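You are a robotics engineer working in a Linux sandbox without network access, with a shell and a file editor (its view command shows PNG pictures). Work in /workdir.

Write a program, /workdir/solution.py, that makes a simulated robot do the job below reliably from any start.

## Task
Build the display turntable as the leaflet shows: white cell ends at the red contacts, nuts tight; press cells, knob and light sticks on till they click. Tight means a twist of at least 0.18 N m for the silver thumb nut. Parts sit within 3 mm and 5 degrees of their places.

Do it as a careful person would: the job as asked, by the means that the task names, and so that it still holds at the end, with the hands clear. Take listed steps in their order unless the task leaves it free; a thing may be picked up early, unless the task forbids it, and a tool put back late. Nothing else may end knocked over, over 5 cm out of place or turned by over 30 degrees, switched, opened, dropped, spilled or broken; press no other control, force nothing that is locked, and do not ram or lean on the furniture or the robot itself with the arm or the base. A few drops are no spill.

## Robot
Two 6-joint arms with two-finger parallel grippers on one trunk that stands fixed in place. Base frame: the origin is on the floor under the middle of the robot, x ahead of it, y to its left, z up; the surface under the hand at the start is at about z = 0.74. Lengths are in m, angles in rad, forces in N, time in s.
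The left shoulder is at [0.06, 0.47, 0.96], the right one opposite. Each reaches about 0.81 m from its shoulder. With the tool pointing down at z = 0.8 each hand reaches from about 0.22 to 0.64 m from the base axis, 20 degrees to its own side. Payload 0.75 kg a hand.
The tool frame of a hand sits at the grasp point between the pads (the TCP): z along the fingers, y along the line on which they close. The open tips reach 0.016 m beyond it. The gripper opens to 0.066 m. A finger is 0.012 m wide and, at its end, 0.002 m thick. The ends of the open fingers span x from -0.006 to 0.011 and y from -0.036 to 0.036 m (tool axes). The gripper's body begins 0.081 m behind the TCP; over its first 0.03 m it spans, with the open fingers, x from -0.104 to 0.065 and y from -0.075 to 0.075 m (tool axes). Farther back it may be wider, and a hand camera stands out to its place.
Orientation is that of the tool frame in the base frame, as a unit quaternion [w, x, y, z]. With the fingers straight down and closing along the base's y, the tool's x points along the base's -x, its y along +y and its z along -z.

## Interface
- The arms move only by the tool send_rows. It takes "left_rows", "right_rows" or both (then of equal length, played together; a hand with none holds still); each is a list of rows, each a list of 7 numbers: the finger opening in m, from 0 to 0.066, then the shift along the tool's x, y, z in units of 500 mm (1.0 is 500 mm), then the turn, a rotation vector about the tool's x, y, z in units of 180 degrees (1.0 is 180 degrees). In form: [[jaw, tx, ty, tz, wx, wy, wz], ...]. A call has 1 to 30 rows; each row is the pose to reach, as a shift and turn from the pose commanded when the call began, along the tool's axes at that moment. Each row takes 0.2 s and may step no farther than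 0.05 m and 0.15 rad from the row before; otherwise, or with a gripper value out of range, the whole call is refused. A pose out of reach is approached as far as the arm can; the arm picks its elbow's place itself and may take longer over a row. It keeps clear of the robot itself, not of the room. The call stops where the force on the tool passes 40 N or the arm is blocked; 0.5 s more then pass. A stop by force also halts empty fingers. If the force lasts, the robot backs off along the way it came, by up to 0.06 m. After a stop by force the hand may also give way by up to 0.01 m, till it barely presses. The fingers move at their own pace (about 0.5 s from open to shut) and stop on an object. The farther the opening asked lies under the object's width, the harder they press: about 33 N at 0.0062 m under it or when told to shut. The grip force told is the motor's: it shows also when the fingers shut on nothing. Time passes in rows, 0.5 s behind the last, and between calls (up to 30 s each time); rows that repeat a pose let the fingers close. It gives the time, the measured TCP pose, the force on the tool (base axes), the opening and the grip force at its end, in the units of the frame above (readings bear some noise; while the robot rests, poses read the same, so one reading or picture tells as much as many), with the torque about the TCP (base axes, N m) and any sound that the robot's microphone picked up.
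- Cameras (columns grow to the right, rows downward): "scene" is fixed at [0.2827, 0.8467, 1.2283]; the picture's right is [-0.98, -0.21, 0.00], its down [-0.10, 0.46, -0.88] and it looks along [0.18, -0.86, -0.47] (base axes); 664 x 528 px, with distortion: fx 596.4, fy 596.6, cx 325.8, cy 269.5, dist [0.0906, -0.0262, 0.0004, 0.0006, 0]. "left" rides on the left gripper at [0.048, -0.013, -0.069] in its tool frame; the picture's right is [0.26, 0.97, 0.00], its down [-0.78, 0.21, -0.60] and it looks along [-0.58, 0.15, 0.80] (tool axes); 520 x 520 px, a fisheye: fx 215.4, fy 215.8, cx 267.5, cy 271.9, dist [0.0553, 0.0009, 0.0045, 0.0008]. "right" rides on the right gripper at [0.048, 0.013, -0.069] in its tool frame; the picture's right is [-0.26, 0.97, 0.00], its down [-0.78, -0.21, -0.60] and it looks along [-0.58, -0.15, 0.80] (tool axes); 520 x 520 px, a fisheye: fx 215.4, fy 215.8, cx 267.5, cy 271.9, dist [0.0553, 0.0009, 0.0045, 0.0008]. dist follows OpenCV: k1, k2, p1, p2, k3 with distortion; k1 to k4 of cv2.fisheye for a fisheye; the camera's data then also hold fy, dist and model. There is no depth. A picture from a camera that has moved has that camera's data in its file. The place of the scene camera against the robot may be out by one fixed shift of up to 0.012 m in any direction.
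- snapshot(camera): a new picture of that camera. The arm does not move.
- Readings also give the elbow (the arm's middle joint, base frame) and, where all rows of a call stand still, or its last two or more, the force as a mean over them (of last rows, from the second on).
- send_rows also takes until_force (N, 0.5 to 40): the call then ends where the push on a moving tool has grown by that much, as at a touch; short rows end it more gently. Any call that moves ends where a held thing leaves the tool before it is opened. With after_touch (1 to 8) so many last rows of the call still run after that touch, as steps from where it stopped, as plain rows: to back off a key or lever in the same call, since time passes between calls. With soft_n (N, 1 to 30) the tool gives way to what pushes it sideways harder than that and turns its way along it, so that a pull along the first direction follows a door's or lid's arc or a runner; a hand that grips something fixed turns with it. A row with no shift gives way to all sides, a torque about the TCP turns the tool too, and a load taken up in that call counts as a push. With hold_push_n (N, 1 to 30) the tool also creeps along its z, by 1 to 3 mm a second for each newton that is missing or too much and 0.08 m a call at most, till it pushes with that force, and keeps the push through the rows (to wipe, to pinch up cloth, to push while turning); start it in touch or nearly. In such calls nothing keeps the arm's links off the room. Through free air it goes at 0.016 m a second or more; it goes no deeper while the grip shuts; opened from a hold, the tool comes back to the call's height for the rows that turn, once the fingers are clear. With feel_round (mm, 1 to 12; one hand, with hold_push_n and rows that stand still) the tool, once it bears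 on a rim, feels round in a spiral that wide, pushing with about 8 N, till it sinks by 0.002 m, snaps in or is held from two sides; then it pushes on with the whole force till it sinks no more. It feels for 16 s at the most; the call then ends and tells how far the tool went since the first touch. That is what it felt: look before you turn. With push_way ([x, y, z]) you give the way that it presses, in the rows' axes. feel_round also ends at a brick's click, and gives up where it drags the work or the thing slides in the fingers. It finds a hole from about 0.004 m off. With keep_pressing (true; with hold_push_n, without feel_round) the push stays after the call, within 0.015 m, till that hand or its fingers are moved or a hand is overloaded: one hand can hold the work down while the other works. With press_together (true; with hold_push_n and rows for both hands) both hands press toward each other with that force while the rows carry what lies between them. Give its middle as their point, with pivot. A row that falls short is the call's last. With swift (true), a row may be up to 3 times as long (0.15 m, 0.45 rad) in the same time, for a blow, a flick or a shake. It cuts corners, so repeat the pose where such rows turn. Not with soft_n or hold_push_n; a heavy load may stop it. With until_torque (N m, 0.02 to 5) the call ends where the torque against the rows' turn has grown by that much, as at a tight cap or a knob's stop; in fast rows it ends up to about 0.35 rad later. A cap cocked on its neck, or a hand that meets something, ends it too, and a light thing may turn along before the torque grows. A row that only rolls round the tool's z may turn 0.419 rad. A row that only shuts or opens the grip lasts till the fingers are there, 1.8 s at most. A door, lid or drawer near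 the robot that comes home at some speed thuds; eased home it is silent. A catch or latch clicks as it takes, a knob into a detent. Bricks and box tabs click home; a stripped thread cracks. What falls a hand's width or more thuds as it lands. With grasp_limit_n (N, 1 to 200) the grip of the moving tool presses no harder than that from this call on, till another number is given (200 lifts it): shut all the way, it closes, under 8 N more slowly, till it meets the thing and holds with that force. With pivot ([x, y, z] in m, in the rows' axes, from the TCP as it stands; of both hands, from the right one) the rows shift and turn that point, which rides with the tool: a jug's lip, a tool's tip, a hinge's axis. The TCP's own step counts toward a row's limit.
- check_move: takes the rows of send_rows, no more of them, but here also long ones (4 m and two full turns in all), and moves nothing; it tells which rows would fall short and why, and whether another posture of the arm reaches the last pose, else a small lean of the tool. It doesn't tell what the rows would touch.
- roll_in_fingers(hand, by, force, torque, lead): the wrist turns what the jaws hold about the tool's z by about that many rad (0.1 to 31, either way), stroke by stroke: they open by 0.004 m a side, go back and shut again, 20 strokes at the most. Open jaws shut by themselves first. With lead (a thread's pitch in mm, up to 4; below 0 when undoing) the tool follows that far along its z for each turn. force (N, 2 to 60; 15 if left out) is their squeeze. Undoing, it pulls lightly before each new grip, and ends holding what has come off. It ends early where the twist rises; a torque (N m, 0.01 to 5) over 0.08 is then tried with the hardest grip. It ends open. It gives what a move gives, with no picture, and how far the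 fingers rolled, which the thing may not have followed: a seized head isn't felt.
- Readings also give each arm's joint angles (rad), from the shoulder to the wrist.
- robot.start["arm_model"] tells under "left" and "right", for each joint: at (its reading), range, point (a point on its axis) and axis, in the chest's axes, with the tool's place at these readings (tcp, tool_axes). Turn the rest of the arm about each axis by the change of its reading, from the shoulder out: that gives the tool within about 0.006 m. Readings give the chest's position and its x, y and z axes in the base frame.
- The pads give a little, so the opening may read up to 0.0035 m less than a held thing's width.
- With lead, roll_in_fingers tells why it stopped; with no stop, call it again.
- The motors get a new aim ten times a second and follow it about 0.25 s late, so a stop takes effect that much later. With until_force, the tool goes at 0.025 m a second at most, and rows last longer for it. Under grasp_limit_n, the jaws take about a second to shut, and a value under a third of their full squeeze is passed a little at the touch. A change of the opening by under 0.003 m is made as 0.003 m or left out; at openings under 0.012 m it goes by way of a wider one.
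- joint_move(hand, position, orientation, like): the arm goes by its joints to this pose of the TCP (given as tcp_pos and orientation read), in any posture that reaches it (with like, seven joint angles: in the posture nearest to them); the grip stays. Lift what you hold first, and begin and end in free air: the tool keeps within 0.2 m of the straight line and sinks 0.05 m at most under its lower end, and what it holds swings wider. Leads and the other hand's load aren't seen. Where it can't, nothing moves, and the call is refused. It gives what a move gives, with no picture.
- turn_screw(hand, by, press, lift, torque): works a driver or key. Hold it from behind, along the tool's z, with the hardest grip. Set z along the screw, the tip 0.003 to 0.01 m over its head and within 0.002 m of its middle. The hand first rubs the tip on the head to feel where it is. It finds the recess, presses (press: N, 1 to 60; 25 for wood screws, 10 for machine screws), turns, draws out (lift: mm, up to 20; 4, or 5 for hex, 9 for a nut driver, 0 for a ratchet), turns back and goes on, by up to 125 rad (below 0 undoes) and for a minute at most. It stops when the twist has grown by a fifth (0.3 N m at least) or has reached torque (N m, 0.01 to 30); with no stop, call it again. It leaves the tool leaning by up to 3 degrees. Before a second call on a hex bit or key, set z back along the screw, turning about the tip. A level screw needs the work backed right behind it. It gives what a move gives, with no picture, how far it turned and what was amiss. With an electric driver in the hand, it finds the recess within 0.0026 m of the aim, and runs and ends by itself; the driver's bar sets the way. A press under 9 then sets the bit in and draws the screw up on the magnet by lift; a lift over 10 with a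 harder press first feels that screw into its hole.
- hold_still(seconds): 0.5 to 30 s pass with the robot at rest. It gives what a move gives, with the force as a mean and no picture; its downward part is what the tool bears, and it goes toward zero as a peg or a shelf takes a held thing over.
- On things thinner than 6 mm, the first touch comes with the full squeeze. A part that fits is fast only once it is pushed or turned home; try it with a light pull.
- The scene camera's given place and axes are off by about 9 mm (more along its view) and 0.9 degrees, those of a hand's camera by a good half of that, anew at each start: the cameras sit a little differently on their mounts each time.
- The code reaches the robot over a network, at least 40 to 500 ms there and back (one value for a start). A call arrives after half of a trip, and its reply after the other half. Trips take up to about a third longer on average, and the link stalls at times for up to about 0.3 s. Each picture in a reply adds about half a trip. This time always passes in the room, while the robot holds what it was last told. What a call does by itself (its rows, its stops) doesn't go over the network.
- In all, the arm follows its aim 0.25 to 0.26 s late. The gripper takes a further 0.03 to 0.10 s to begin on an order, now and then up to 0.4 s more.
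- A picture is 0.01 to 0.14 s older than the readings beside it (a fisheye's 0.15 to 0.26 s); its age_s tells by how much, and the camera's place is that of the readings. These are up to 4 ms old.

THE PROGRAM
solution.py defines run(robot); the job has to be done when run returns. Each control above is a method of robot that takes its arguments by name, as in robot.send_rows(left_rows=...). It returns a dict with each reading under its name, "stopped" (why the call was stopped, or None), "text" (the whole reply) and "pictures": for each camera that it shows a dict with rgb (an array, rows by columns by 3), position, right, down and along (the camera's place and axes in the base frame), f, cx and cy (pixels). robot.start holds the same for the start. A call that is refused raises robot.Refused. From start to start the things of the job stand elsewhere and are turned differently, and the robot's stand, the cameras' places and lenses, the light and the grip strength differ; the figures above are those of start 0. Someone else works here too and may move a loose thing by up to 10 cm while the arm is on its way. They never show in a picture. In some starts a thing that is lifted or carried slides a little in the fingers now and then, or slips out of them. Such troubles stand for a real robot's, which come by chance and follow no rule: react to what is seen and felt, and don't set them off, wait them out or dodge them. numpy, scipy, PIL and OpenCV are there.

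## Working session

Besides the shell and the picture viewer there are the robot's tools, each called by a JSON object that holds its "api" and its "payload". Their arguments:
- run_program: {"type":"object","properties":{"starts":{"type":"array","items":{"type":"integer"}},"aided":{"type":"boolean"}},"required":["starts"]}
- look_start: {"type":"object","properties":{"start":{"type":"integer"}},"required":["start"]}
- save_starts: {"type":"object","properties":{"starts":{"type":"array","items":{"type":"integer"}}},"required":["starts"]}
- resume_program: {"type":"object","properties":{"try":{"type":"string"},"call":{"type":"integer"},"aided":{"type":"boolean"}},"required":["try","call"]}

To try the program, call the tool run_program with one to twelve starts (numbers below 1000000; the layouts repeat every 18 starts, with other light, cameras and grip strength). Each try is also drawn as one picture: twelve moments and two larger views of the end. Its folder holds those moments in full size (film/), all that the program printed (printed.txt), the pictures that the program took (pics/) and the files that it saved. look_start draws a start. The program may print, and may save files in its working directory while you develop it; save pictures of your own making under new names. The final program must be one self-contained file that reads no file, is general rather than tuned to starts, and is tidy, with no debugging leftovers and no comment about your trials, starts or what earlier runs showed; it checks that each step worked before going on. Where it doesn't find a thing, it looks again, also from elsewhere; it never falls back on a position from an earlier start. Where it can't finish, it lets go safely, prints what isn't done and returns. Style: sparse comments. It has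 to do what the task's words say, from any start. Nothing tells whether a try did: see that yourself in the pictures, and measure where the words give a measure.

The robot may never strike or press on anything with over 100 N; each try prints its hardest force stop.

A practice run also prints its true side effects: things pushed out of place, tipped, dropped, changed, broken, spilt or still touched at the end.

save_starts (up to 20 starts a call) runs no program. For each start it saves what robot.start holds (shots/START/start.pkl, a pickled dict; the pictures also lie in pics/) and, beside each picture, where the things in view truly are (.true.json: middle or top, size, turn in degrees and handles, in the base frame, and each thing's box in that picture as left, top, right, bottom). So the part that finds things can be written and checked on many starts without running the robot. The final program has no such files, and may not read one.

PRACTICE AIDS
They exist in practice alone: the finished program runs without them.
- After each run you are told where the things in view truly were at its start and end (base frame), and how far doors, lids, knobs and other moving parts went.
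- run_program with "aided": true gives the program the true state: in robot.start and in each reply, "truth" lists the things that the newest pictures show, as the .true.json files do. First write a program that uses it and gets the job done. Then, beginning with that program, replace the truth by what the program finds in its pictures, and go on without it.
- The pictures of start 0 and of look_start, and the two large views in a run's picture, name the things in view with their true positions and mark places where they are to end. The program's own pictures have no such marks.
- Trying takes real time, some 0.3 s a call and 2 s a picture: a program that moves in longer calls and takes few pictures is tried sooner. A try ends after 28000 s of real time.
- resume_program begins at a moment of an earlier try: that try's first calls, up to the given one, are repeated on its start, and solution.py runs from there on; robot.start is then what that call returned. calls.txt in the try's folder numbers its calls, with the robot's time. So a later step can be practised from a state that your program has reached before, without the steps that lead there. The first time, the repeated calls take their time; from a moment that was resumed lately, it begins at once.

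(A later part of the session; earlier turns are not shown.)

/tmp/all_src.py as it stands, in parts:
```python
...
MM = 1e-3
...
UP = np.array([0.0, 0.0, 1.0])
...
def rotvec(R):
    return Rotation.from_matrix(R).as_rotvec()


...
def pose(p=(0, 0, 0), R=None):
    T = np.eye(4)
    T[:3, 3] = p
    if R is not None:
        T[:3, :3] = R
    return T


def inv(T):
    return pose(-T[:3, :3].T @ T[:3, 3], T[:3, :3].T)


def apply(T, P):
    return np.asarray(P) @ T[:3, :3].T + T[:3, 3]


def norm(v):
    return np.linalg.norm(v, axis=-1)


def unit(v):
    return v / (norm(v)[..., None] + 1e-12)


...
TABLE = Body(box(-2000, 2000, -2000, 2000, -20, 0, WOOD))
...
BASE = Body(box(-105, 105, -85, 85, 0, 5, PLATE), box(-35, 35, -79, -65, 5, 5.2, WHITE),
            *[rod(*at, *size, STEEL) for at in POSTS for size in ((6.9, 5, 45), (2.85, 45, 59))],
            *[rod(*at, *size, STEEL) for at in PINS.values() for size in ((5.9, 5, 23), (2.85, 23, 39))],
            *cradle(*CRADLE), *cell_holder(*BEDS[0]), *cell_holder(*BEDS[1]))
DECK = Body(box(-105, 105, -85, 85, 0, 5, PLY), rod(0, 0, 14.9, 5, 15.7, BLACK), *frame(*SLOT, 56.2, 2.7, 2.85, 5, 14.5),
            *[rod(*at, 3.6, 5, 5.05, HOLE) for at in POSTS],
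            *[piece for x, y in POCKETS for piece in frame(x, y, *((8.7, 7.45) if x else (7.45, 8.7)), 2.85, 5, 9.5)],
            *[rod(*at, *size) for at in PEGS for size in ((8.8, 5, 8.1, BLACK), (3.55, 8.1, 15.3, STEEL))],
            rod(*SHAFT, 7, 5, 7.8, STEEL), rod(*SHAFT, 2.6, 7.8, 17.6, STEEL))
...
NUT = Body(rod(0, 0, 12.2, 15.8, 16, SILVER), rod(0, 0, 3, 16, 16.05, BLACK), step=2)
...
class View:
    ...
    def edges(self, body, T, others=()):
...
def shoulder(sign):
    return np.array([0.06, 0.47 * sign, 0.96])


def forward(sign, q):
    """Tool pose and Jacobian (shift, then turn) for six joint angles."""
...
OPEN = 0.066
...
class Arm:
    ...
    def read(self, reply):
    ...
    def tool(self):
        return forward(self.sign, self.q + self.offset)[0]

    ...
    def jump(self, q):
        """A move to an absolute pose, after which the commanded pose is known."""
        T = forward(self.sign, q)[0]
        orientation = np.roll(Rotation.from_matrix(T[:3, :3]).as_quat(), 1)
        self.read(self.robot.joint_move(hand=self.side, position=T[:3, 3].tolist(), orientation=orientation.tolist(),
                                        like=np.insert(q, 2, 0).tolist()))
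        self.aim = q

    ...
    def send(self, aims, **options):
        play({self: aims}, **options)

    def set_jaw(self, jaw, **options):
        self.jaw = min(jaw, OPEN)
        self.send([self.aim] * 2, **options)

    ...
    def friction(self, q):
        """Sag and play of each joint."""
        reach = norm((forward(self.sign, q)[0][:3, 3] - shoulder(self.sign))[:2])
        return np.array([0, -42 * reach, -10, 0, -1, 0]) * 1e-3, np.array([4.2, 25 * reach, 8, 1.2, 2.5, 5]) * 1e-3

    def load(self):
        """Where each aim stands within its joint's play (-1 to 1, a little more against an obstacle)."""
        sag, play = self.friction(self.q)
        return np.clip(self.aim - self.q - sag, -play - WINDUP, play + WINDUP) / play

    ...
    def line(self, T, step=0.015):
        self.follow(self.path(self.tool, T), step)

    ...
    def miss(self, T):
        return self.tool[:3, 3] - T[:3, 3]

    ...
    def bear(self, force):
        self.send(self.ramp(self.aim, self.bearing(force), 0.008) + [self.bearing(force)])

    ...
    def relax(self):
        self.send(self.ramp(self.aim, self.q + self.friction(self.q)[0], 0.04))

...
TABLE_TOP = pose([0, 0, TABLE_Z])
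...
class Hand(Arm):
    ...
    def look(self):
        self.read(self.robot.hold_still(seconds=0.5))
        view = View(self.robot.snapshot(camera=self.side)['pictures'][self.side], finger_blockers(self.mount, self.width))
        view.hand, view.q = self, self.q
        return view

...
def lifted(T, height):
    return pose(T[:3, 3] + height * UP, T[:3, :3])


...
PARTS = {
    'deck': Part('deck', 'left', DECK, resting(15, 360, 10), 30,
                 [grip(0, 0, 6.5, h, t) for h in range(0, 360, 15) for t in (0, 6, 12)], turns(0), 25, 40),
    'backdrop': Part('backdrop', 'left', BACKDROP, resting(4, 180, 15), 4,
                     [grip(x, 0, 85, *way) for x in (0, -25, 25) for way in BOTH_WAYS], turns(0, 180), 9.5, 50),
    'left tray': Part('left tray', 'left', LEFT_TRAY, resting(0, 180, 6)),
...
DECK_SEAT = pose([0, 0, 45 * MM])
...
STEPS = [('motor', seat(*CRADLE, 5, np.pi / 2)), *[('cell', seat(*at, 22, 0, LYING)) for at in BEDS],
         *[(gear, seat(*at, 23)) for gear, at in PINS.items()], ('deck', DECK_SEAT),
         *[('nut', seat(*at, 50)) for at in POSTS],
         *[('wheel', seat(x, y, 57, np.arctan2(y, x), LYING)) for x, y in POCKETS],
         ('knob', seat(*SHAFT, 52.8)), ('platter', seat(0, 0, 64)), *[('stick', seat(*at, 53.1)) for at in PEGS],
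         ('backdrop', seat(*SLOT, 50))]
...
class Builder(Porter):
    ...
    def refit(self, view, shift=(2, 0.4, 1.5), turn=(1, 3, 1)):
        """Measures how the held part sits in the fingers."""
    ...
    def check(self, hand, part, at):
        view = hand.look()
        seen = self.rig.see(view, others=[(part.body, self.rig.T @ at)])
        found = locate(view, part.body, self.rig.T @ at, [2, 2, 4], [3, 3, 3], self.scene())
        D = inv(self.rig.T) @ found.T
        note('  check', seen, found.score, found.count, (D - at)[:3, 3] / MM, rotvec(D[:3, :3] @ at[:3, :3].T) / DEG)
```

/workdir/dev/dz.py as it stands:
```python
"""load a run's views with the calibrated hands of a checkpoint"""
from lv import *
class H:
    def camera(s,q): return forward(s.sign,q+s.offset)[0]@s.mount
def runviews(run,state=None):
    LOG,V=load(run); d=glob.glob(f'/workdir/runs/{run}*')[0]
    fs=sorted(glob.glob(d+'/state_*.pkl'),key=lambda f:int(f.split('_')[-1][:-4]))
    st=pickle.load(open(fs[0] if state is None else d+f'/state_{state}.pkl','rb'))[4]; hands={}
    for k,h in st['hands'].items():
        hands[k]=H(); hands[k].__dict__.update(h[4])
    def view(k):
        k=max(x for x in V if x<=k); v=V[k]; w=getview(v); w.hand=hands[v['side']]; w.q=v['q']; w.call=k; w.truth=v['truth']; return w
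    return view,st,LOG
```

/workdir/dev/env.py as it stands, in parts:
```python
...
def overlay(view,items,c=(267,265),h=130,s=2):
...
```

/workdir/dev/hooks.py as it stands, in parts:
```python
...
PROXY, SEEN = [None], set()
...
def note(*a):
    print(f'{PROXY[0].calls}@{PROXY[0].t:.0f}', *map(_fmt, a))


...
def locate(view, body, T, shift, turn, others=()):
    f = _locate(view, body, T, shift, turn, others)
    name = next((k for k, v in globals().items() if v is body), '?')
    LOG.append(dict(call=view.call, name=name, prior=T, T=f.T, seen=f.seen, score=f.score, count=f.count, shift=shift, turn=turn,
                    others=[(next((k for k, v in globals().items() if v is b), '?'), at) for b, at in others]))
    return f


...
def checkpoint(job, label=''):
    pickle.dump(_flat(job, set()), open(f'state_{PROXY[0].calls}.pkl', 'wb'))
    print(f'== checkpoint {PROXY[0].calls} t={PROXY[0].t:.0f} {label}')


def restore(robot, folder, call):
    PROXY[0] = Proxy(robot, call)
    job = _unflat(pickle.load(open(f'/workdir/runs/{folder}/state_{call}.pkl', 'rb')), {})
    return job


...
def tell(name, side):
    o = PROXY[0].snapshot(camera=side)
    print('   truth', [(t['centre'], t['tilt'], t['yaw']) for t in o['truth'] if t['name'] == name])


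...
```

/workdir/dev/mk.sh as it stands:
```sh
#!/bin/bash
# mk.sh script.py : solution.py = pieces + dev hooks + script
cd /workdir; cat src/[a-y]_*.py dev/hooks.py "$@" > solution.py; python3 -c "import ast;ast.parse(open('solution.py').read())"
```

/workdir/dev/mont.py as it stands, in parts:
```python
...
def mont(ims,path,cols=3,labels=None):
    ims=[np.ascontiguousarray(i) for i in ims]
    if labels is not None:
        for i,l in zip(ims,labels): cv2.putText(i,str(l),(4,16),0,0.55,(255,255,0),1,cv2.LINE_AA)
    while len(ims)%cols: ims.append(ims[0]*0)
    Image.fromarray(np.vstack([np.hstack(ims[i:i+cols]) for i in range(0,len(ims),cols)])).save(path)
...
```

{"api": "resume_program", "payload": {"try": "029_start0", "call": 317, "aided": true}}

```text
start 0: the program ran to its end; ended at 619 s after 35 calls; force stops 0; side effects: none; picture: runs/030_start0/film.png
truly, at the start (base frame, m): turntable base middle [0.47, 0.033, 0.77], turned -87.0 degrees; gear motor middle [0.435, -0.25, 0.757], turned 0.0 degrees; green gear middle [0.51, -0.172, 0.754], turned -90.0 degrees; blue gear middle [0.435, -0.172, 0.754], turned -90.0 degrees; orange gear middle [0.593, -0.172, 0.768], turned -90.0 degrees; plywood deck middle [0.516, 0.316, 0.763], turned -92.0 degrees; red wheel middle [0.354, 0.411, 0.751], turned -92.0 degrees; red wheel middle [0.352, 0.351, 0.751], turned -92.0 degrees; red wheel middle [0.35, 0.291, 0.751], turned -92.0 degrees; red wheel middle [0.348, 0.231, 0.751], turned -92.0 degrees; round platter middle [0.562, -0.329, 0.767], turned 91.0 degrees; green backdrop middle [0.634, 0.313, 0.794], turned -92.0 degrees; round cell middle [0.354, -0.205, 0.757], turned -90.0 degrees; round cell middle [0.354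, -0.305, 0.757], turned -90.0 degrees; silver thumb nut middle [0.398, 0.41, 0.752], turned -92.0 degrees; silver thumb nut middle [0.397, 0.35, 0.752], turned -92.0 degrees
truly, at the end (base frame, m): turntable base middle [0.372, 0.049, 0.77], turned -96.0 degrees; gear motor middle [0.361, -0.018, 0.759], turned -6.0 degrees; orange gear middle [0.372, 0.048, 0.788], turned -66.0 degrees; plywood deck middle [0.373, 0.048, 0.794], turned -96.0 degrees; red wheel middle [0.354, 0.411, 0.751], turned -92.0 degrees; red wheel middle [0.352, 0.351, 0.751], turned -92.0 degrees; red wheel middle [0.35, 0.291, 0.751], turned -92.0 degrees; red wheel middle [0.348, 0.231, 0.751], turned -92.0 degrees; round platter middle [0.562, -0.329, 0.767], turned 91.0 degrees; green backdrop middle [0.634, 0.313, 0.794], turned -92.0 degrees; round cell middle [0.358, 0.119, 0.763], turned -97.0 degrees; round cell middle [0.401, 0.114, 0.763], turned -96.0 degrees; silver thumb nut middle [0.398, 0.41, 0.752], turned -92.0 degrees; silver thumb nut middle [0.293, 0.191, 0.748], turned -141.0 degrees; silver thumb nut middle [0.395, 0.29, 0.752], turned -92.0 degrees; silver thumb nut middle [0.393, 0.23, 0.752], turned -92.0 degrees
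320@544 detect left tray ((0.97 [490.0 315.0]))
323@548 detect nut ((1.4 [398.0 345.0]) (1.38 [400.0 405.0]) (1.36 [396.0 286.0]) (1.31 [394.0 225.0]) (0.65 [675.0 187.0]))
323@548 detect stick ((1.3 [626.0 208.0]) (1.29 [632.0 407.0]) (0.46 [404.0 400.0]))
== checkpoint 323 t=548 surveyed
326@555 pick thumb nut 0.72 45 [-1.9 1.4 -0.0] [-0.1 0.2 0.0] lean 0.00567
329@560   gripped [-0.4 -0.6 -1.2] 23.1
333@565   in hand 0.765 34 [-0.9 -0.2 0.3] [0.1 0.7 0.1]
333@565   base True 0.806 216 [1.6 0.0 2.1]
337@570 over [-1.5 1.4 12.0] [3.5 -3.5 -1.9] 0.828
== checkpoint 337 t=570 over
338@571 down 9 [1.1 -1.4 10.8] [-4.1 3.9 0.7]
339@572 down 7 [1.4 -1.9 8.6] [-0.1 -1.6 2.7]
340@574 down 5 [1.4 -1.9 8.5] [0.2 0.2 8.7]
341@575 down 3 [1.7 -2.0 8.2] [0.9 0.4 14.1]
343@576   in hand 0.796 34 [-0.1 0.0 0.3] [0.2 1.9 -0.0]
   truth [([0.398, 0.41, 0.752], 0, -92.0), ([0.317, 0.141, 0.807], 0, -120.0)]
== checkpoint 344 t=576 on
   #345 roll_in_fingers: fingers rolled: 2.618 | strokes: 2 | stopped: the grip shut on nothing
345@612 rolled [-4.9 1.8 1.1] [0.6 -1.0 1.1] [0.0 0.1 -0.1] 0 [0.9 0.4 1.8 0.0 0.9 0.5]
347@614   check True 0 0 [-0.0 -0.0 0.0] [-0.0 0.0 -0.0]
   truth [([0.398, 0.41, 0.752], 0, -92.0), ([0.293, 0.191, 0.748], 0, -141.0)]
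   #349 roll_in_fingers: fingers rolled: 0.0 | strokes: 0 | stopped: the jaws are shut, and hold nothing
349@617 rolled [-5.0 1.9 0.9] [-0.4 0.6 1.0] [0.0 0.1 -0.1] 0 [0.9 0.4 1.8 0.0 0.9 0.5]
351@618   check True 0 0 [-0.0 -0.0 0.0] [0.0 0.0 -0.0]
   truth [([0.398, 0.41, 0.752], 0, -92.0), ([0.293, 0.191, 0.748], 0, -141.0)]
```

```bash
cd /workdir && tail -12 runs/030_start0/calls.txt | cut -c1-150; cat > dev/x7.py <<'E'


def main(robot):
    job = restore(robot, '030_start0', 337); hand, part, hold = job.held
    at = min((STEPS[7][1] @ t for t in part.twins), key=lambda a: norm(rotvec((job.rig.T @ a @ hold)[:3, :3].T @ hand.tool[:3, :3])))
    T = job.rig.T @ at @ hold
    hand.line(lifted(T, 8 * MM), 0.004); note('down', hand.miss(T) / MM, hand.force)
    hand.read(PROXY[0].send_rows(left_rows=[[0, 0, 0, 0, 0, 0, 0]] * 10, hold_push_n=8, feel_round=4)); hand.aim = hand.q
    note('felt', hand.miss(T) / MM, hand.force)
    job.refit(hand.look()); tell('silver thumb nut', 'left')
    note('nut', (hand.tool @ inv(job.held[2]) - job.rig.T @ at)[:3, 3] / MM, (job.rig.T @ at)[:3, 3] / MM)
    checkpoint(job, 'on')
    for k in range(1):
        hand.read(PROXY[0].roll_in_fingers(hand='left', by=6, force=15, torque=0.25, lead=1.0))
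        note('rolled', hand.miss(T) / MM, hand.force, hand.torque, hand.width / MM, hand.q)
        job.held = None; job.check(hand, part, at); tell('silver thumb nut', 'left')
E
dev/mk.sh dev/x7.py
```

```text
341 574.9 s send_rows
342 576.2 s hold_still
343 576.5 s snapshot
344 577.0 s snapshot
345 612.3 s roll_in_fingers
346 613.6 s hold_still
347 613.9 s snapshot
348 614.5 s snapshot
349 616.9 s roll_in_fingers
350 618.2 s hold_still
351 618.4 s snapshot
352 619.1 s snapshot
```

{"api": "resume_program", "payload": {"try": "030_start0", "call": 337, "aided": true}}

```text
start 0: the program ran to its end; ended at 648 s after 9 calls; force stops 0; side effects: tt base is still touched; tt nut1 is still touched; picture: runs/031_start0/film.png
truly, at the start (base frame, m): turntable base middle [0.47, 0.033, 0.77], turned -87.0 degrees; gear motor middle [0.435, -0.25, 0.757], turned 0.0 degrees; green gear middle [0.51, -0.172, 0.754], turned -90.0 degrees; blue gear middle [0.435, -0.172, 0.754], turned -90.0 degrees; orange gear middle [0.593, -0.172, 0.768], turned -90.0 degrees; plywood deck middle [0.516, 0.316, 0.763], turned -92.0 degrees; red wheel middle [0.354, 0.411, 0.751], turned -92.0 degrees; red wheel middle [0.352, 0.351, 0.751], turned -92.0 degrees; red wheel middle [0.35, 0.291, 0.751], turned -92.0 degrees; red wheel middle [0.348, 0.231, 0.751], turned -92.0 degrees; round platter middle [0.562, -0.329, 0.767], turned 91.0 degrees; green backdrop middle [0.634, 0.313, 0.794], turned -92.0 degrees; round cell middle [0.354, -0.205, 0.757], turned -90.0 degrees; round cell middle [0.354, -0.305, 0.757], turned -90.0 degrees; silver thumb nut middle [0.398, 0.41, 0.752], turned -92.0 degrees; silver thumb nut middle [0.397, 0.35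, 0.752], turned -92.0 degrees
truly, at the end (base frame, m): turntable base middle [0.372, 0.049, 0.77], turned -96.0 degrees; gear motor middle [0.361, -0.018, 0.759], turned -6.0 degrees; orange gear middle [0.372, 0.048, 0.788], turned -66.0 degrees; plywood deck middle [0.372, 0.048, 0.794], turned -96.0 degrees; red wheel middle [0.354, 0.411, 0.751], turned -92.0 degrees; red wheel middle [0.352, 0.351, 0.751], turned -92.0 degrees; red wheel middle [0.35, 0.291, 0.751], turned -92.0 degrees; red wheel middle [0.348, 0.231, 0.751], turned -92.0 degrees; round platter middle [0.562, -0.329, 0.767], turned 91.0 degrees; green backdrop middle [0.634, 0.313, 0.794], turned -92.0 degrees; round cell middle [0.357, 0.118, 0.763], turned -97.0 degrees; round cell middle [0.401, 0.114, 0.763], turned -96.0 degrees; silver thumb nut middle [0.398, 0.41, 0.752], turned -92.0 degrees; silver thumb nut middle [0.304, 0.144, 0.803], turned 158.0 degrees; silver thumb nut middle [0.395, 0.29, 0.752], turned -92.0 degrees; silver thumb nut middle [0.393, 0.23, 0.752], turned -92.0 degrees
338@571 down [0.8 -1.2 9.4] [-2.4 3.8 0.2]
   #339 send_rows: the left tool went since the first touch: [0.0015, -0.0006, -0.001]
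339@589 felt [3.9 -1.9 7.4] [-0.8 -0.7 8.2]
341@590   in hand 0.798 34 [0.2 0.3 0.8] [0.1 6.2 -0.2]
   truth [([0.398, 0.41, 0.752], 0, -92.0), ([0.319, 0.142, 0.807], 6, -120.0), ([0.395, 0.29, 0.752], 0, -92.0), ([0.393, 0.23, 0.752], 0, -92.0)]
342@590 nut [4.6 -1.7 6.8] [312.0 143.4 789.9]
== checkpoint 342 t=590 on
   #343 roll_in_fingers: fingers rolled: 2.618 | strokes: 2 | stopped: the grip shut on nothing
343@645 rolled [3.9 -6.3 0.6] [-0.8 1.5 2.7] [0.0 0.0 -0.0] 15.8 [0.9 0.4 1.8 0.0 0.9 0.5]
345@646   check True 0 0 [-0.0 -0.0 0.0] [0.0 -0.0 0.0]
   truth [([0.398, 0.41, 0.752], 0, -92.0), ([0.303, 0.144, 0.803], 89, 158.0), ([0.395, 0.29, 0.752], 0, -92.0), ([0.393, 0.23, 0.752], 0, -92.0)]
```

```bash
cd /workdir && cat > dev/x7.py <<'E'


def main(robot):
    job = restore(robot, '030_start0', 337); hand, part, hold = job.held
    at = min((STEPS[7][1] @ t for t in part.twins), key=lambda a: norm(rotvec((job.rig.T @ a @ hold)[:3, :3].T @ hand.tool[:3, :3])))
    T = job.rig.T @ at @ hold
    out = unit((T[:3, 3] - shoulder(hand.sign)) * [1, 1, 0]); A = np.array([out, np.cross(UP, out), UP])
    for k in range(12):
        aim = pose(T[:3, 3] + np.array([-(k % 3) * 0.7, [0, 0.7, -0.7, 0][k // 3]]) * MM @ A[:2], T[:3, :3])
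        hand.line(lifted(aim, 18 * MM)); a = A @ hand.miss(T) / MM
        hand.line(lifted(aim, 12 * MM), 0.004); b = A @ hand.miss(T) / MM
        hand.line(lifted(aim, 6 * MM), 0.004); c = A @ hand.miss(T) / MM
        note(A[:2] @ (aim - T)[:3, 3] / MM, a, b, c, hand.force[2])
    job.refit(hand.look()); tell('silver thumb nut', 'left')
E
dev/mk.sh dev/x7.py
```

```text
(no output)
```

{"api": "resume_program", "payload": {"try": "030_start0", "call": 337, "aided": true}}

```text
start 0: the program ran to its end; ended at 618 s after 39 calls; force stops 0; side effects: tt nut1 is still touched; picture: runs/032_start0/film.png
truly, at the start (base frame, m): turntable base middle [0.47, 0.033, 0.77], turned -87.0 degrees; gear motor middle [0.435, -0.25, 0.757], turned 0.0 degrees; green gear middle [0.51, -0.172, 0.754], turned -90.0 degrees; blue gear middle [0.435, -0.172, 0.754], turned -90.0 degrees; orange gear middle [0.593, -0.172, 0.768], turned -90.0 degrees; plywood deck middle [0.516, 0.316, 0.763], turned -92.0 degrees; red wheel middle [0.354, 0.411, 0.751], turned -92.0 degrees; red wheel middle [0.352, 0.351, 0.751], turned -92.0 degrees; red wheel middle [0.35, 0.291, 0.751], turned -92.0 degrees; red wheel middle [0.348, 0.231, 0.751], turned -92.0 degrees; round platter middle [0.562, -0.329, 0.767], turned 91.0 degrees; green backdrop middle [0.634, 0.313, 0.794], turned -92.0 degrees; round cell middle [0.354, -0.205, 0.757], turned -90.0 degrees; round cell middle [0.354, -0.305, 0.757], turned -90.0 degrees; silver thumb nut middle [0.398, 0.41, 0.752], turned -92.0 degrees; silver thumb nut middle [0.397, 0.35, 0.752], turned -92.0 degrees
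truly, at the end (base frame, m): turntable base middle [0.371, 0.049, 0.77], turned -95.0 degrees; gear motor middle [0.361, -0.018, 0.759], turned -5.0 degrees; orange gear middle [0.371, 0.048, 0.788], turned -66.0 degrees; plywood deck middle [0.372, 0.048, 0.794], turned -96.0 degrees; red wheel middle [0.354, 0.411, 0.751], turned -92.0 degrees; red wheel middle [0.352, 0.351, 0.751], turned -92.0 degrees; red wheel middle [0.35, 0.291, 0.751], turned -92.0 degrees; red wheel middle [0.348, 0.231, 0.751], turned -92.0 degrees; round platter middle [0.562, -0.329, 0.767], turned 91.0 degrees; green backdrop middle [0.634, 0.313, 0.794], turned -92.0 degrees; round cell middle [0.355, 0.119, 0.763], turned -97.0 degrees; round cell middle [0.399, 0.114, 0.763], turned -96.0 degrees; silver thumb nut middle [0.398, 0.41, 0.752], turned -92.0 degrees; silver thumb nut middle [0.315, 0.144, 0.807], turned -120.0 degrees; silver thumb nut middle [0.395, 0.29, 0.752], turned -92.0 degrees; silver thumb nut middle [0.393, 0.23, 0.752], turned -92.0 degrees
340@574 [0 0] [1.1 0.2 19.1] [2.3 0.0 13.7] [1.4 -0.3 8.6] 7.3
343@578 [-0.7 1.51e-14] [0.9 -0.1 16.9] [0.8 0.8 13.8] [0.7 -0.0 8.5] 9.5
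346@581 [-1.4 -1.37e-14] [-0.8 -0.3 15.7] [1.0 0.2 13.4] [-1.9 -0.2 6.0] 4
349@585 [-6.9e-15 0.7] [0.3 0.3 15.2] [0.6 0.1 14.0] [0.5 0.2 8.5] 9.3
352@589 [-0.7 0.7] [-0.3 0.8 16.7] [-0.5 1.6 12.4] [0.4 1.6 8.3] 5.4
355@593 [-1.4 0.7] [-2.0 0.2 17.3] [-0.7 0.8 14.1] [-1.6 0.3 5.9] 4.8
358@596 [6.9e-15 -0.7] [-0.8 -2.1 16.2] [0.8 -0.9 13.7] [1.4 -0.7 8.6] 9.8
361@600 [-0.7 -0.7] [0.7 -0.8 15.8] [1.7 0.2 13.4] [-0.7 -0.1 8.2] 10.7
364@604 [-1.4 -0.7] [-1.2 -0.3 17.5] [-0.4 -1.6 13.0] [-0.3 -1.2 8.5] 9.9
367@608 [0 0] [-1.7 -1.3 15.8] [2.9 0.9 14.7] [2.2 0.4 8.4] 8.2
370@612 [-0.7 1.51e-14] [-0.8 0.7 18.0] [0.4 -1.1 14.3] [-0.0 -1.4 8.4] 8.2
373@616 [-1.4 -1.37e-14] [-1.5 1.6 18.2] [-0.6 2.3 13.5] [-0.4 0.3 8.3] 10
375@617   in hand 0.782 34 [0.1 -0.0 0.3] [0.1 0.9 -0.0]
   truth [([0.398, 0.41, 0.752], 0, -92.0), ([0.315, 0.144, 0.807], 1, -120.0), ([0.395, 0.29, 0.752], 0, -92.0), ([0.393, 0.23, 0.752], 0, -92.0)]
```

```bash
cd /workdir && cat >> dev/hooks.py <<'E'


def catch_up(job, folder, call):
    """after restore from an earlier checkpoint: take the arms' state at this call"""
    PROXY[0].calls = call
    for m in pickle.load(open(f'/workdir/runs/{folder}/moves.pkl', 'rb')):
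        if m['call'] <= call:
            h = job.hands[m['side']]; h.aim = m['aims'][-1]; h.q = m['q']
    for h in job.hands.values():
        if f'{h.side}_tcp_pos' in PROXY[0].start: h.read(PROXY[0].start)
E
cat > dev/x7.py <<'E'


def main(robot):
    job = restore(robot, '030_start0', 337); hand, part, hold = job.held
    at = min((STEPS[7][1] @ t for t in part.twins), key=lambda a: norm(rotvec((job.rig.T @ a @ hold)[:3, :3].T @ hand.tool[:3, :3])))
    catch_up(job, '032_start0', 346)
    T = job.rig.T @ at @ hold
    out = unit((T[:3, 3] - shoulder(hand.sign)) * [1, 1, 0]); A = np.array([out, np.cross(UP, out), UP])
    for f in (3, 6):
        hand.bear(f); note('bear', f, A @ hand.miss(T) / MM, hand.force)
    job.refit(hand.look()); tell('silver thumb nut', 'left'); checkpoint(job, 'sunk')
    for k in range(3):
        hand.read(PROXY[0].roll_in_fingers(hand='left', by=12, force=15, torque=0.25, lead=1.0))
        note('rolled', A @ hand.miss(T) / MM, hand.force, hand.torque, hand.width / MM, hand.q)
        job.held = None; job.check(hand, part, at); tell('silver thumb nut', 'left')
E
dev/mk.sh dev/x7.py
```

```text
(no output)
```

{"api": "resume_program", "payload": {"try": "032_start0", "call": 346, "aided": true}}

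```text
start 0: the program ran to its end; ended at 907 s after 17 calls; force stops 0; side effects: none; picture: runs/033_start0/film.png
truly, at the start (base frame, m): turntable base middle [0.47, 0.033, 0.77], turned -87.0 degrees; gear motor middle [0.435, -0.25, 0.757], turned 0.0 degrees; green gear middle [0.51, -0.172, 0.754], turned -90.0 degrees; blue gear middle [0.435, -0.172, 0.754], turned -90.0 degrees; orange gear middle [0.593, -0.172, 0.768], turned -90.0 degrees; plywood deck middle [0.516, 0.316, 0.763], turned -92.0 degrees; red wheel middle [0.354, 0.411, 0.751], turned -92.0 degrees; red wheel middle [0.352, 0.351, 0.751], turned -92.0 degrees; red wheel middle [0.35, 0.291, 0.751], turned -92.0 degrees; red wheel middle [0.348, 0.231, 0.751], turned -92.0 degrees; round platter middle [0.562, -0.329, 0.767], turned 91.0 degrees; green backdrop middle [0.634, 0.313, 0.794], turned -92.0 degrees; round cell middle [0.354, -0.205, 0.757], turned -90.0 degrees; round cell middle [0.354, -0.305, 0.757], turned -90.0 degrees; silver thumb nut middle [0.398, 0.41, 0.752], turned -92.0 degrees; silver thumb nut middle [0.397, 0.35, 0.752], turned -92.0 degrees
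truly, at the end (base frame, m): turntable base middle [0.371, 0.046, 0.77], turned -95.0 degrees; gear motor middle [0.362, -0.02, 0.759], turned -5.0 degrees; orange gear middle [0.371, 0.046, 0.788], turned -65.0 degrees; plywood deck middle [0.371, 0.045, 0.794], turned -95.0 degrees; red wheel middle [0.354, 0.411, 0.751], turned -92.0 degrees; red wheel middle [0.352, 0.351, 0.751], turned -92.0 degrees; red wheel middle [0.35, 0.291, 0.751], turned -92.0 degrees; red wheel middle [0.348, 0.231, 0.751], turned -92.0 degrees; round platter middle [0.562, -0.329, 0.767], turned 91.0 degrees; green backdrop middle [0.634, 0.313, 0.794], turned -92.0 degrees; round cell middle [0.355, 0.116, 0.763], turned -96.0 degrees; round cell middle [0.399, 0.112, 0.763], turned -95.0 degrees; silver thumb nut middle [0.398, 0.41, 0.752], turned -92.0 degrees; silver thumb nut middle [0.311, 0.142, 0.803], turned -102.0 degrees; silver thumb nut middle [0.395, 0.29, 0.752], turned -92.0 degrees; silver thumb nut middle [0.393, 0.23, 0.752], turned -92.0 degrees
347@582 bear 3 [-1.7 -0.1 6.0] [-0.5 1.6 7.3]
348@584 bear 6 [-1.7 -0.1 5.9] [1.6 -1.5 11.8]
350@585   in hand 0.79 34 [-0.1 0.1 0.5] [0.0 1.8 -0.0]
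   truth [([0.398, 0.41, 0.752], 0, -92.0), ([0.313, 0.145, 0.805], 0, -121.0), ([0.395, 0.29, 0.752], 0, -92.0), ([0.393, 0.23, 0.752], 0, -92.0)]
== checkpoint 351 t=585 sunk
   #352 roll_in_fingers: fingers rolled: 3.037 | strokes: 5 | stopped: the arm has no room for the strokes
352@669 rolled [3.3 2.7 -4.0] [-0.7 3.2 1.1] [0.0 -0.0 -0.0] 23.1 [0.9 0.5 1.8 0.0 0.9 -2.3]
354@670   check True 0.468 36 [-0.7 0.1 4.6] [-1.6 -0.8 -0.0]
   truth [([0.398, 0.41, 0.752], 0, -92.0), ([0.313, 0.145, 0.804], 0, 38.0), ([0.395, 0.29, 0.752], 0, -92.0), ([0.393, 0.23, 0.752], 0, -92.0)]
   #356 roll_in_fingers: fingers rolled: 4.224 | strokes: 7
356@811 rolled [4.7 -4.2 -0.6] [1.3 -0.7 1.3] [0.1 0.1 0.0] 65.9 [0.9 0.5 1.8 -0.0 0.9 -3.1]
358@812   check True 0.646 45 [-0.4 0.7 5.0] [-1.1 0.4 0.0]
   truth [([0.398, 0.41, 0.752], 0, -92.0), ([0.313, 0.144, 0.804], 0, 82.0), ([0.395, 0.29, 0.752], 0, -92.0), ([0.393, 0.23, 0.752], 0, -92.0)]
   #360 roll_in_fingers: fingers rolled: 2.321 | strokes: 4
360@904 rolled [8.0 -5.9 3.0] [0.1 1.3 0.0] [-0.1 0.0 -0.1] 65.9 [0.9 0.5 1.8 -0.0 0.9 -2.7]
362@905   check True 0.68 43 [-1.1 1.1 3.5] [-1.2 0.6 -0.0]
   truth [([0.398, 0.41, 0.752], 0, -92.0), ([0.311, 0.142, 0.803], 0, -102.0), ([0.395, 0.29, 0.752], 0, -92.0), ([0.393, 0.23, 0.752], 0, -92.0)]
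```

```bash
cd /workdir
cat > dev/x7.py <<'E'


def roll(hand, to, step=0.4, **k):
    aim = hand.q + hand.friction(hand.q)[0]; aim[5] = hand.aim[5]
    aims = [np.r_[aim[:5], v] for v in np.linspace(aim[5], to, int(abs(to - aim[5]) / step) + 2)]
    try: hand.send(aims, **k)
    except Stopped as e: return False
    return True


def main(robot):
    job = restore(robot, '033_start0', 351); hand, part, hold = job.held
    at = min((STEPS[7][1] @ t for t in part.twins), key=lambda a: norm(rotvec((job.rig.T @ a @ hold)[:3, :3].T @ hand.tool[:3, :3])))
    T = job.rig.T @ at @ hold
    out = unit((T[:3, 3] - shoulder(hand.sign)) * [1, 1, 0]); A = np.array([out, np.cross(UP, out), UP])
    def say(w): note(w, A @ hand.miss(T) / MM, hand.force, round(hand.torque[2], 2), 'w', hand.width / MM, 'lag', round(hand.aim[5] - hand.q[5], 3), round(hand.q[5], 2))
    hand.relax(); say('relaxed')
    for k in range(10):
        ok = roll(hand, -2.8, until_torque=0.15); say('turned')
        if not ok: break
        hand.set_jaw(0.034); roll(hand, 2.8); say(' back'); hand.set_jaw(0); say(' shut')
    tell('silver thumb nut', 'left'); checkpoint(job, 'snug')
    for k in range(8):
        roll(hand, hand.aim[5] - 0.04, 0.02); say('more')
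    hand.set_jaw(0.04); job.held = None; hand.line(lifted(hand.tool, 0.025)); hand.set_jaw(OPEN); job.check(hand, part, at); tell('silver thumb nut', 'left')
E
dev/mk.sh dev/x7.py
```

```text
(no output)
```

{"api": "resume_program", "payload": {"try": "033_start0", "call": 351, "aided": true}}

```text
start 0: the program ran to its end; ended at 620 s after 21 calls; force stops 0; side effects: none; picture: runs/034_start0/film.png
truly, at the start (base frame, m): turntable base middle [0.47, 0.033, 0.77], turned -87.0 degrees; gear motor middle [0.435, -0.25, 0.757], turned 0.0 degrees; green gear middle [0.51, -0.172, 0.754], turned -90.0 degrees; blue gear middle [0.435, -0.172, 0.754], turned -90.0 degrees; orange gear middle [0.593, -0.172, 0.768], turned -90.0 degrees; plywood deck middle [0.516, 0.316, 0.763], turned -92.0 degrees; red wheel middle [0.354, 0.411, 0.751], turned -92.0 degrees; red wheel middle [0.352, 0.351, 0.751], turned -92.0 degrees; red wheel middle [0.35, 0.291, 0.751], turned -92.0 degrees; red wheel middle [0.348, 0.231, 0.751], turned -92.0 degrees; round platter middle [0.562, -0.329, 0.767], turned 91.0 degrees; green backdrop middle [0.634, 0.313, 0.794], turned -92.0 degrees; round cell middle [0.354, -0.205, 0.757], turned -90.0 degrees; round cell middle [0.354, -0.305, 0.757], turned -90.0 degrees; silver thumb nut middle [0.398, 0.41, 0.752], turned -92.0 degrees; silver thumb nut middle [0.397, 0.35, 0.752], turned -92.0 degrees
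truly, at the end (base frame, m): turntable base middle [0.372, 0.049, 0.77], turned -96.0 degrees; gear motor middle [0.361, -0.017, 0.759], turned -6.0 degrees; orange gear middle [0.371, 0.049, 0.788], turned -66.0 degrees; plywood deck middle [0.372, 0.049, 0.794], turned -96.0 degrees; red wheel middle [0.354, 0.411, 0.751], turned -92.0 degrees; red wheel middle [0.352, 0.351, 0.751], turned -92.0 degrees; red wheel middle [0.35, 0.291, 0.751], turned -92.0 degrees; red wheel middle [0.348, 0.231, 0.751], turned -92.0 degrees; round platter middle [0.562, -0.329, 0.767], turned 91.0 degrees; green backdrop middle [0.634, 0.313, 0.794], turned -92.0 degrees; round cell middle [0.357, 0.119, 0.763], turned -97.0 degrees; round cell middle [0.401, 0.115, 0.763], turned -96.0 degrees; silver thumb nut middle [0.398, 0.41, 0.752], turned -92.0 degrees; silver thumb nut middle [0.313, 0.146, 0.804], turned -154.0 degrees; silver thumb nut middle [0.395, 0.29, 0.752], turned -92.0 degrees; silver thumb nut middle [0.393, 0.23, 0.752], turned -92.0 degrees
352@587 relaxed [-0.9 -0.3 5.5] [-1.1 0.4 0.2] -0.03 w 23.1 lag 0 -0.02
353@589 turned [0.6 -0.1 5.5] [-0.3 0.9 -6.2] 0.02 w 23.1 lag -0.004 -2.8
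355@595  back [1.7 -0.0 5.9] [0.5 -1.5 -0.3] -0.07 w 34 lag 0.011 2.79
356@596  shut [2.0 -1.3 5.9] [-1.1 0.1 -0.4] -0.07 w 23.1 lag 0.004 2.8
   #357 send_rows: stopped in row 12 (left hand): the torque grew by the amount asked; the commanded pose is now the measured one
357@600 turned [-1.5 2.1 5.3] [-0.4 -0.3 1.0] -0.12 w 23.1 lag 0 -1.09
   truth [([0.398, 0.41, 0.752], 0, -92.0), ([0.313, 0.146, 0.804], 0, -136.0), ([0.395, 0.29, 0.752], 0, -92.0), ([0.393, 0.23, 0.752], 0, -92.0)]
== checkpoint 358 t=600 snug
359@602 more [-1.6 2.0 5.4] [-0.1 0.3 -9.7] 0.15 w 23.1 lag -0.017 -1.11
360@604 more [-1.4 2.3 5.5] [-0.4 0.1 -9.3] 0.1 w 23.1 lag -0.019 -1.15
361@605 more [-1.3 2.3 5.5] [0.2 -0.9 -9.1] 0.13 w 23.1 lag -0.014 -1.19
362@607 more [-1.2 2.4 5.6] [0.2 -2.3 -9.7] 0.12 w 23.1 lag -0.011 -1.24
363@608 more [-1.1 2.4 5.5] [1.3 -1.9 -8.7] 0.15 w 23.1 lag -0.015 -1.27
364@610 more [-1.0 2.4 5.5] [-0.3 -1.4 -10.1] 0.12 w 23.1 lag -0.017 -1.31
365@612 more [-0.9 2.5 5.6] [-1.5 0.0 -9.4] 0.11 w 23.1 lag -0.014 -1.35
366@613 more [-0.8 2.6 5.6] [0.0 -1.6 -9.6] 0.14 w 23.1 lag -0.008 -1.4
371@619   check True 0.861 44 [-0.1 -1.3 3.7] [-0.3 0.7 0.0]
   truth [([0.398, 0.41, 0.752], 0, -92.0), ([0.313, 0.146, 0.804], 0, -154.0), ([0.395, 0.29, 0.752], 0, -92.0), ([0.393, 0.23, 0.752], 0, -92.0)]
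```

```bash
cd /workdir && python3 - <<'E'
s=open('dev/x7.py').read()
a=s.index("    for k in range(10):"); b=s.index("    hand.set_jaw(0.04)")
s=s[:a]+'''    total = 0
    for k in range(12):
        start = hand.q[5]
        for to in np.linspace(start, -2.8, 2 if total < 5.2 * 6.28 else 9)[1:]:
            before = hand.q[5]; roll(hand, to); total += before - hand.q[5]; say(f'turned {total / 6.283:.2f}')
            if abs(hand.aim[5] - hand.q[5]) > 0.03: break
        if abs(hand.aim[5] - hand.q[5]) > 0.03: break
        hand.set_jaw(0.034); roll(hand, 2.8); hand.set_jaw(0)
        if k == 4: checkpoint(job, 'five')
    tell('silver thumb nut', 'left'); checkpoint(job, 'snug')
    for k in range(5):
        roll(hand, hand.aim[5] - 0.04, 0.02); say('more')
'''+s[b:]
open('dev/x7.py','w').write(s)
E
dev/mk.sh dev/x7.py
```

```text
(no output)
```

{"api": "resume_program", "payload": {"try": "033_start0", "call": 351, "aided": true}}

```text
start 0: the program ran to its end; ended at 763 s after 96 calls; force stops 0; side effects: none; picture: runs/035_start0/film.png
truly, at the start (base frame, m): turntable base middle [0.47, 0.033, 0.77], turned -87.0 degrees; gear motor middle [0.435, -0.25, 0.757], turned 0.0 degrees; green gear middle [0.51, -0.172, 0.754], turned -90.0 degrees; blue gear middle [0.435, -0.172, 0.754], turned -90.0 degrees; orange gear middle [0.593, -0.172, 0.768], turned -90.0 degrees; plywood deck middle [0.516, 0.316, 0.763], turned -92.0 degrees; red wheel middle [0.354, 0.411, 0.751], turned -92.0 degrees; red wheel middle [0.352, 0.351, 0.751], turned -92.0 degrees; red wheel middle [0.35, 0.291, 0.751], turned -92.0 degrees; red wheel middle [0.348, 0.231, 0.751], turned -92.0 degrees; round platter middle [0.562, -0.329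, 0.767], turned 91.0 degrees; green backdrop middle [0.634, 0.313, 0.794], turned -92.0 degrees; round cell middle [0.354, -0.205, 0.757], turned -90.0 degrees; round cell middle [0.354, -0.305, 0.757], turned -90.0 degrees; silver thumb nut middle [0.398, 0.41, 0.752], turned -92.0 degrees; silver thumb nut middle [0.397, 0.35, 0.752], turned -92.0 degrees
truly, at the end (base frame, m): turntable base middle [0.373, 0.048, 0.77], turned -96.0 degrees; gear motor middle [0.362, -0.019, 0.759], turned -6.0 degrees; orange gear middle [0.373, 0.047, 0.788], turned -66.0 degrees; plywood deck middle [0.374, 0.047, 0.794], turned -97.0 degrees; red wheel middle [0.354, 0.411, 0.751], turned -92.0 degrees; red wheel middle [0.352, 0.351, 0.751], turned -92.0 degrees; red wheel middle [0.35, 0.291, 0.751], turned -92.0 degrees; red wheel middle [0.348, 0.231, 0.751], turned -92.0 degrees; round platter middle [0.562, -0.329, 0.767], turned 91.0 degrees; green backdrop middle [0.634, 0.313, 0.794], turned -92.0 degrees; round cell middle [0.359, 0.118, 0.763], turned -97.0 degrees; round cell middle [0.403, 0.113, 0.763], turned -96.0 degrees; silver thumb nut middle [0.398, 0.41, 0.752], turned -92.0 degrees; silver thumb nut middle [0.316, 0.145, 0.799], turned -150.0 degrees; silver thumb nut middle [0.395, 0.29, 0.752], turned -92.0 degrees; silver thumb nut middle [0.393, 0.23, 0.752], turned -92.0 degrees
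3.5] 0.09 w 0 lag -0.01 1.41
405@698 turned 7.89 [22.3 11.3 52.9] [0.5 0.9 -3.3] 0.04 w 0 lag -0.001 0.7
406@700 turned 8.00 [23.5 11.0 55.2] [-0.1 -0.3 -2.6] 0.05 w 0 lag -0.009 0.01
407@701 turned 8.11 [25.0 11.0 58.2] [1.2 -1.7 -3.3] 0.01 w 0 lag -0.009 -0.69
408@702 turned 8.22 [26.8 11.1 61.6] [-0.1 -0.4 -2.4] 0.06 w 0 lag -0.01 -1.39
409@704 turned 8.33 [28.4 10.8 63.5] [1.5 -0.7 -2.7] 0.05 w 0 lag -0.012 -2.09
410@705 turned 8.44 [31.0 10.7 66.7] [1.1 -1.5 -1.4] 0.03 w 0 lag -0.013 -2.79
414@714 turned 8.55 [33.4 11.1 74.7] [1.0 -1.8 -1.9] 0.06 w 0 lag -0.014 2.12
415@716 turned 8.66 [34.7 10.7 78.6] [0.2 -0.4 -2.6] 0.07 w 0 lag -0.006 1.41
416@717 turned 8.77 [36.8 10.4 82.8] [3.4 -3.5 -2.1] 0.05 w 0 lag -0.012 0.71
417@718 turned 8.89 [38.3 10.6 87.2] [0.8 -0.6 -1.5] 0.06 w 0 lag -0.014 0.02
418@720 turned 9.00 [39.2 10.9 89.5] [2.2 -1.6 -2.3] 0.07 w 0 lag -0.016 -0.68
419@721 turned 9.11 [40.4 11.1 92.6] [1.4 -0.7 -3.6] 0.08 w 0 lag -0.011 -1.39
420@722 turned 9.22 [42.0 10.8 96.1] [1.8 -3.3 -2.6] 0.02 w 0 lag -0.009 -2.09
421@724 turned 9.33 [43.8 10.6 100.7] [2.7 -3.4 -2.0] 0.04 w 0 lag 0.001 -2.8
425@732 turned 9.44 [48.0 10.2 109.6] [0.1 -1.2 -2.0] 0.07 w 0 lag -0.002 2.1
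426@733 turned 9.56 [49.6 9.0 113.5] [1.2 -2.9 -2.4] 0.03 w 0 lag -0.002 1.4
427@735 turned 9.67 [50.3 9.2 117.8] [0.5 0.1 -3.0] 0.05 w 0 lag -0.008 0.7
428@736 turned 9.78 [51.8 9.3 122.0] [2.1 -3.4 -1.3] 0.04 w 0 lag -0.011 0.01
429@738 turned 9.89 [53.2 9.6 127.1] [2.3 -2.2 -2.6] 0.01 w 0 lag -0.015 -0.69
430@739 turned 10.00 [53.6 10.2 131.5] [0.9 -1.1 -2.5] 0.08 w 0 lag -0.02 -1.38
431@740 turned 10.11 [54.2 10.0 136.4] [1.6 -3.5 -2.2] -0.01 w 0 lag -0.009 -2.09
432@742 turned 10.22 [55.3 10.6 141.0] [1.5 -1.4 -2.1] 0.04 w 0 lag -0.016 -2.78
   truth [([0.398, 0.41, 0.752], 0, -92.0), ([0.316, 0.145, 0.799], 0, -150.0), ([0.395, 0.29, 0.752], 0, -92.0), ([0.393, 0.23, 0.752], 0, -92.0)]
== checkpoint 436 t=748 snug
437@750 more [58.3 9.8 152.8] [2.1 -3.9 -1.3] 0.02 w 0 lag -0.01 2.77
438@752 more [58.9 10.3 158.3] [1.0 0.5 -3.3] 0.09 w 0 lag -0.011 2.73
439@754 more [60.5 10.3 164.6] [2.8 -3.4 -0.4] 0.04 w 0 lag -0.01 2.69
440@755 more [60.5 10.7 170.9] [0.2 -0.7 -3.0] 0.03 w 0 lag -0.013 2.65
441@757 more [60.5 11.4 176.2] [-1.1 0.1 -2.9] 0.05 w 0 lag -0.009 2.61
446@762   check True 0.613 39 [-0.4 -0.5 1.8] [0.1 0.1 -0.0]
   truth [([0.398, 0.41, 0.752], 0, -92.0), ([0.316, 0.145, 0.799], 0, -150.0), ([0.395, 0.29, 0.752], 0, -92.0), ([0.393, 0.23, 0.752], 0, -92.0)]
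```

```bash
cd /workdir && head -28 runs/035_start0/printed.txt
```

```text
352@587 relaxed [-0.9 -0.2 5.5] [0.0 -0.3 1.4] -0.05 w 23.1 lag 0 -0.02
353@589 turned 0.44 [0.6 -0.1 5.4] [-0.1 0.6 -7.0] 0.06 w 23.1 lag -0.004 -2.8
357@600 turned 1.33 [0.2 -0.4 5.3] [-1.4 0.7 0.0] 0.08 w 23.1 lag -0.014 -2.79
361@610 turned 2.22 [1.0 0.7 5.3] [0.6 0.5 -0.5] 0.08 w 23.1 lag -0.006 -2.79
365@620 turned 3.11 [1.9 1.8 5.3] [-1.0 0.4 0.0] 0.08 w 23.1 lag -0.013 -2.79
369@631 turned 4.00 [2.1 2.7 6.5] [-2.6 2.1 1.0] 0.1 w 23.1 lag -0.014 -2.79
== checkpoint 372 t=637 five
373@641 turned 4.88 [2.5 2.9 7.0] [-0.5 0.9 -0.1] 0.11 w 23.1 lag -0.016 -2.78
377@651 turned 5.77 [2.3 3.4 6.5] [-0.8 1.6 -0.1] 0.06 w 23.1 lag -0.009 -2.79
381@659 turned 5.88 [1.8 0.5 6.9] [-1.3 -0.3 2.7] 0.13 w 23.1 lag -0.015 2.11
382@660 turned 6.00 [-0.5 -0.1 6.9] [-2.7 3.3 -0.7] 0.09 w 23.1 lag -0.01 1.41
383@662 turned 6.11 [-2.2 1.0 6.7] [-1.6 2.9 1.0] 0.15 w 23.1 lag -0.005 0.7
384@663 turned 6.22 [-3.5 2.9 6.7] [-1.4 2.6 0.0] 0.45 w 23.3 lag -0.024 0.02
   #385 send_rows: stopped in row 3 (left hand): the held thing left the tool; the commanded pose is now the measured one
385@665 turned 6.33 [-10.5 10.5 5.7] [0.4 0.4 0.3] -0.02 w 0 lag 0 -0.7
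386@666 turned 6.44 [-9.5 11.5 6.8] [-0.2 0.5 -3.8] 0.06 w 0 lag -0.011 -1.39
387@668 turned 6.55 [-7.9 11.4 9.2] [0.2 0.6 -2.2] 0.04 w 0 lag -0.017 -2.08
388@669 turned 6.66 [-6.0 11.7 12.8] [0.0 -0.3 -2.8] 0.07 w 0 lag -0.006 -2.79
392@677 turned 6.77 [0.3 11.6 20.2] [-0.4 -0.2 -3.2] 0.11 w 0 lag -0.015 2.11
393@679 turned 6.88 [2.6 11.4 22.6] [1.2 -1.2 -3.0] 0.04 w 0 lag -0.01 1.41
394@680 turned 7.00 [4.3 11.8 25.2] [1.6 -1.5 -3.1] 0.04 w 0 lag -0.016 0.71
395@681 turned 7.11 [5.5 11.8 27.9] [0.7 -0.7 -4.1] 0.08 w 0 lag -0.016 0.01
396@683 turned 7.22 [7.1 11.8 30.2] [0.9 -1.0 -3.2] 0.08 w 0 lag -0.012 -0.69
397@684 turned 7.33 [9.2 12.0 32.2] [-0.1 -0.7 -3.0] 0.03 w 0 lag -0.01 -1.39
398@686 turned 7.44 [11.0 12.0 34.6] [1.0 -0.3 -2.0] 0.06 w 0 lag -0.017 -2.08
399@687 turned 7.55 [12.9 12.1 37.3] [1.0 -0.8 -2.7] 0.05 w 0 lag -0.007 -2.79
403@695 turned 7.66 [19.7 11.2 45.8] [2.9 -2.5 -2.5] 0 w 0 lag -0.005 2.1
404@697 turned 7.77 [21.2 11.5 49.1] [0.7 -0.1 -3.5] 0.09 w 0 lag -0.01 1.41
```

```bash
cd /workdir
cd dev && python3 - <<'E'
from dz import *
view,st,LOG=runviews('030',337)
v=view(333); rig=st['rig'][4]; T=rig['T']; hand=v.hand
tool=forward(hand.sign,v.q+hand.offset)[0]; hold=st['held'][2]
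stud=lambda T:(apply(T,[-.09,-.068,.059])*1e3).round(1)
print('deck-based',stud(T))
oth=[(PARTS[n].body,T@at) for n,at in rig['built']]+[(NUT,tool@inv(hold))]
f=locate(v,BASE,T,[2,2,1],[.3,.3,1],oth); print('base-based',stud(f.T),f.score,f.count)
back=inv(hand.camera(v.q))
ims=[overlay(v,[(v.edges(BASE,f.seen,[(TABLE,back@TABLE_TOP)]+[(b,back@a) for b,a in oth]),f.seen),(v.edges(NUT,back@tool@inv(hold),[(DECK,back@T@DECK_SEAT)]),back@tool@inv(hold))],(267,300),150,2.5)]
view2,st2,L2=runviews('033',351); v2=view2(350); tool2=forward(hand.sign,v2.q+hand.offset)[0]; h2=st2['held'][2]
print('sunk nut',(apply(tool2@inv(h2),[0,0,.002])*1e3).round(1),(inv(h2)[:3,3]*1e3).round(1),(inv(hold)[:3,3]*1e3).round(1))
g=locate(v2,DECK,T@DECK_SEAT,[2,2,2],[.5,.5,1],[(NUT,tool2@inv(h2))]); print('deck in sunk view',stud(g.T@inv(DECK_SEAT)),g.score,g.count)
ims.append(overlay(v2,[],(267,300),150,2.5))
mont(ims,'m1.png',2)
E
```

```text
deck-based [311.9 143.4 798.9]
base-based [311.1 144.6 798.9] 0.7730135942646224 68
sunk nut [311.1 144.5 797.3] [-1.2 -0.1 21.6] [-1.1 -0.2 21.1]
deck in sunk view [310.4 143.8 799.6] 0.7425665970690765 209
```

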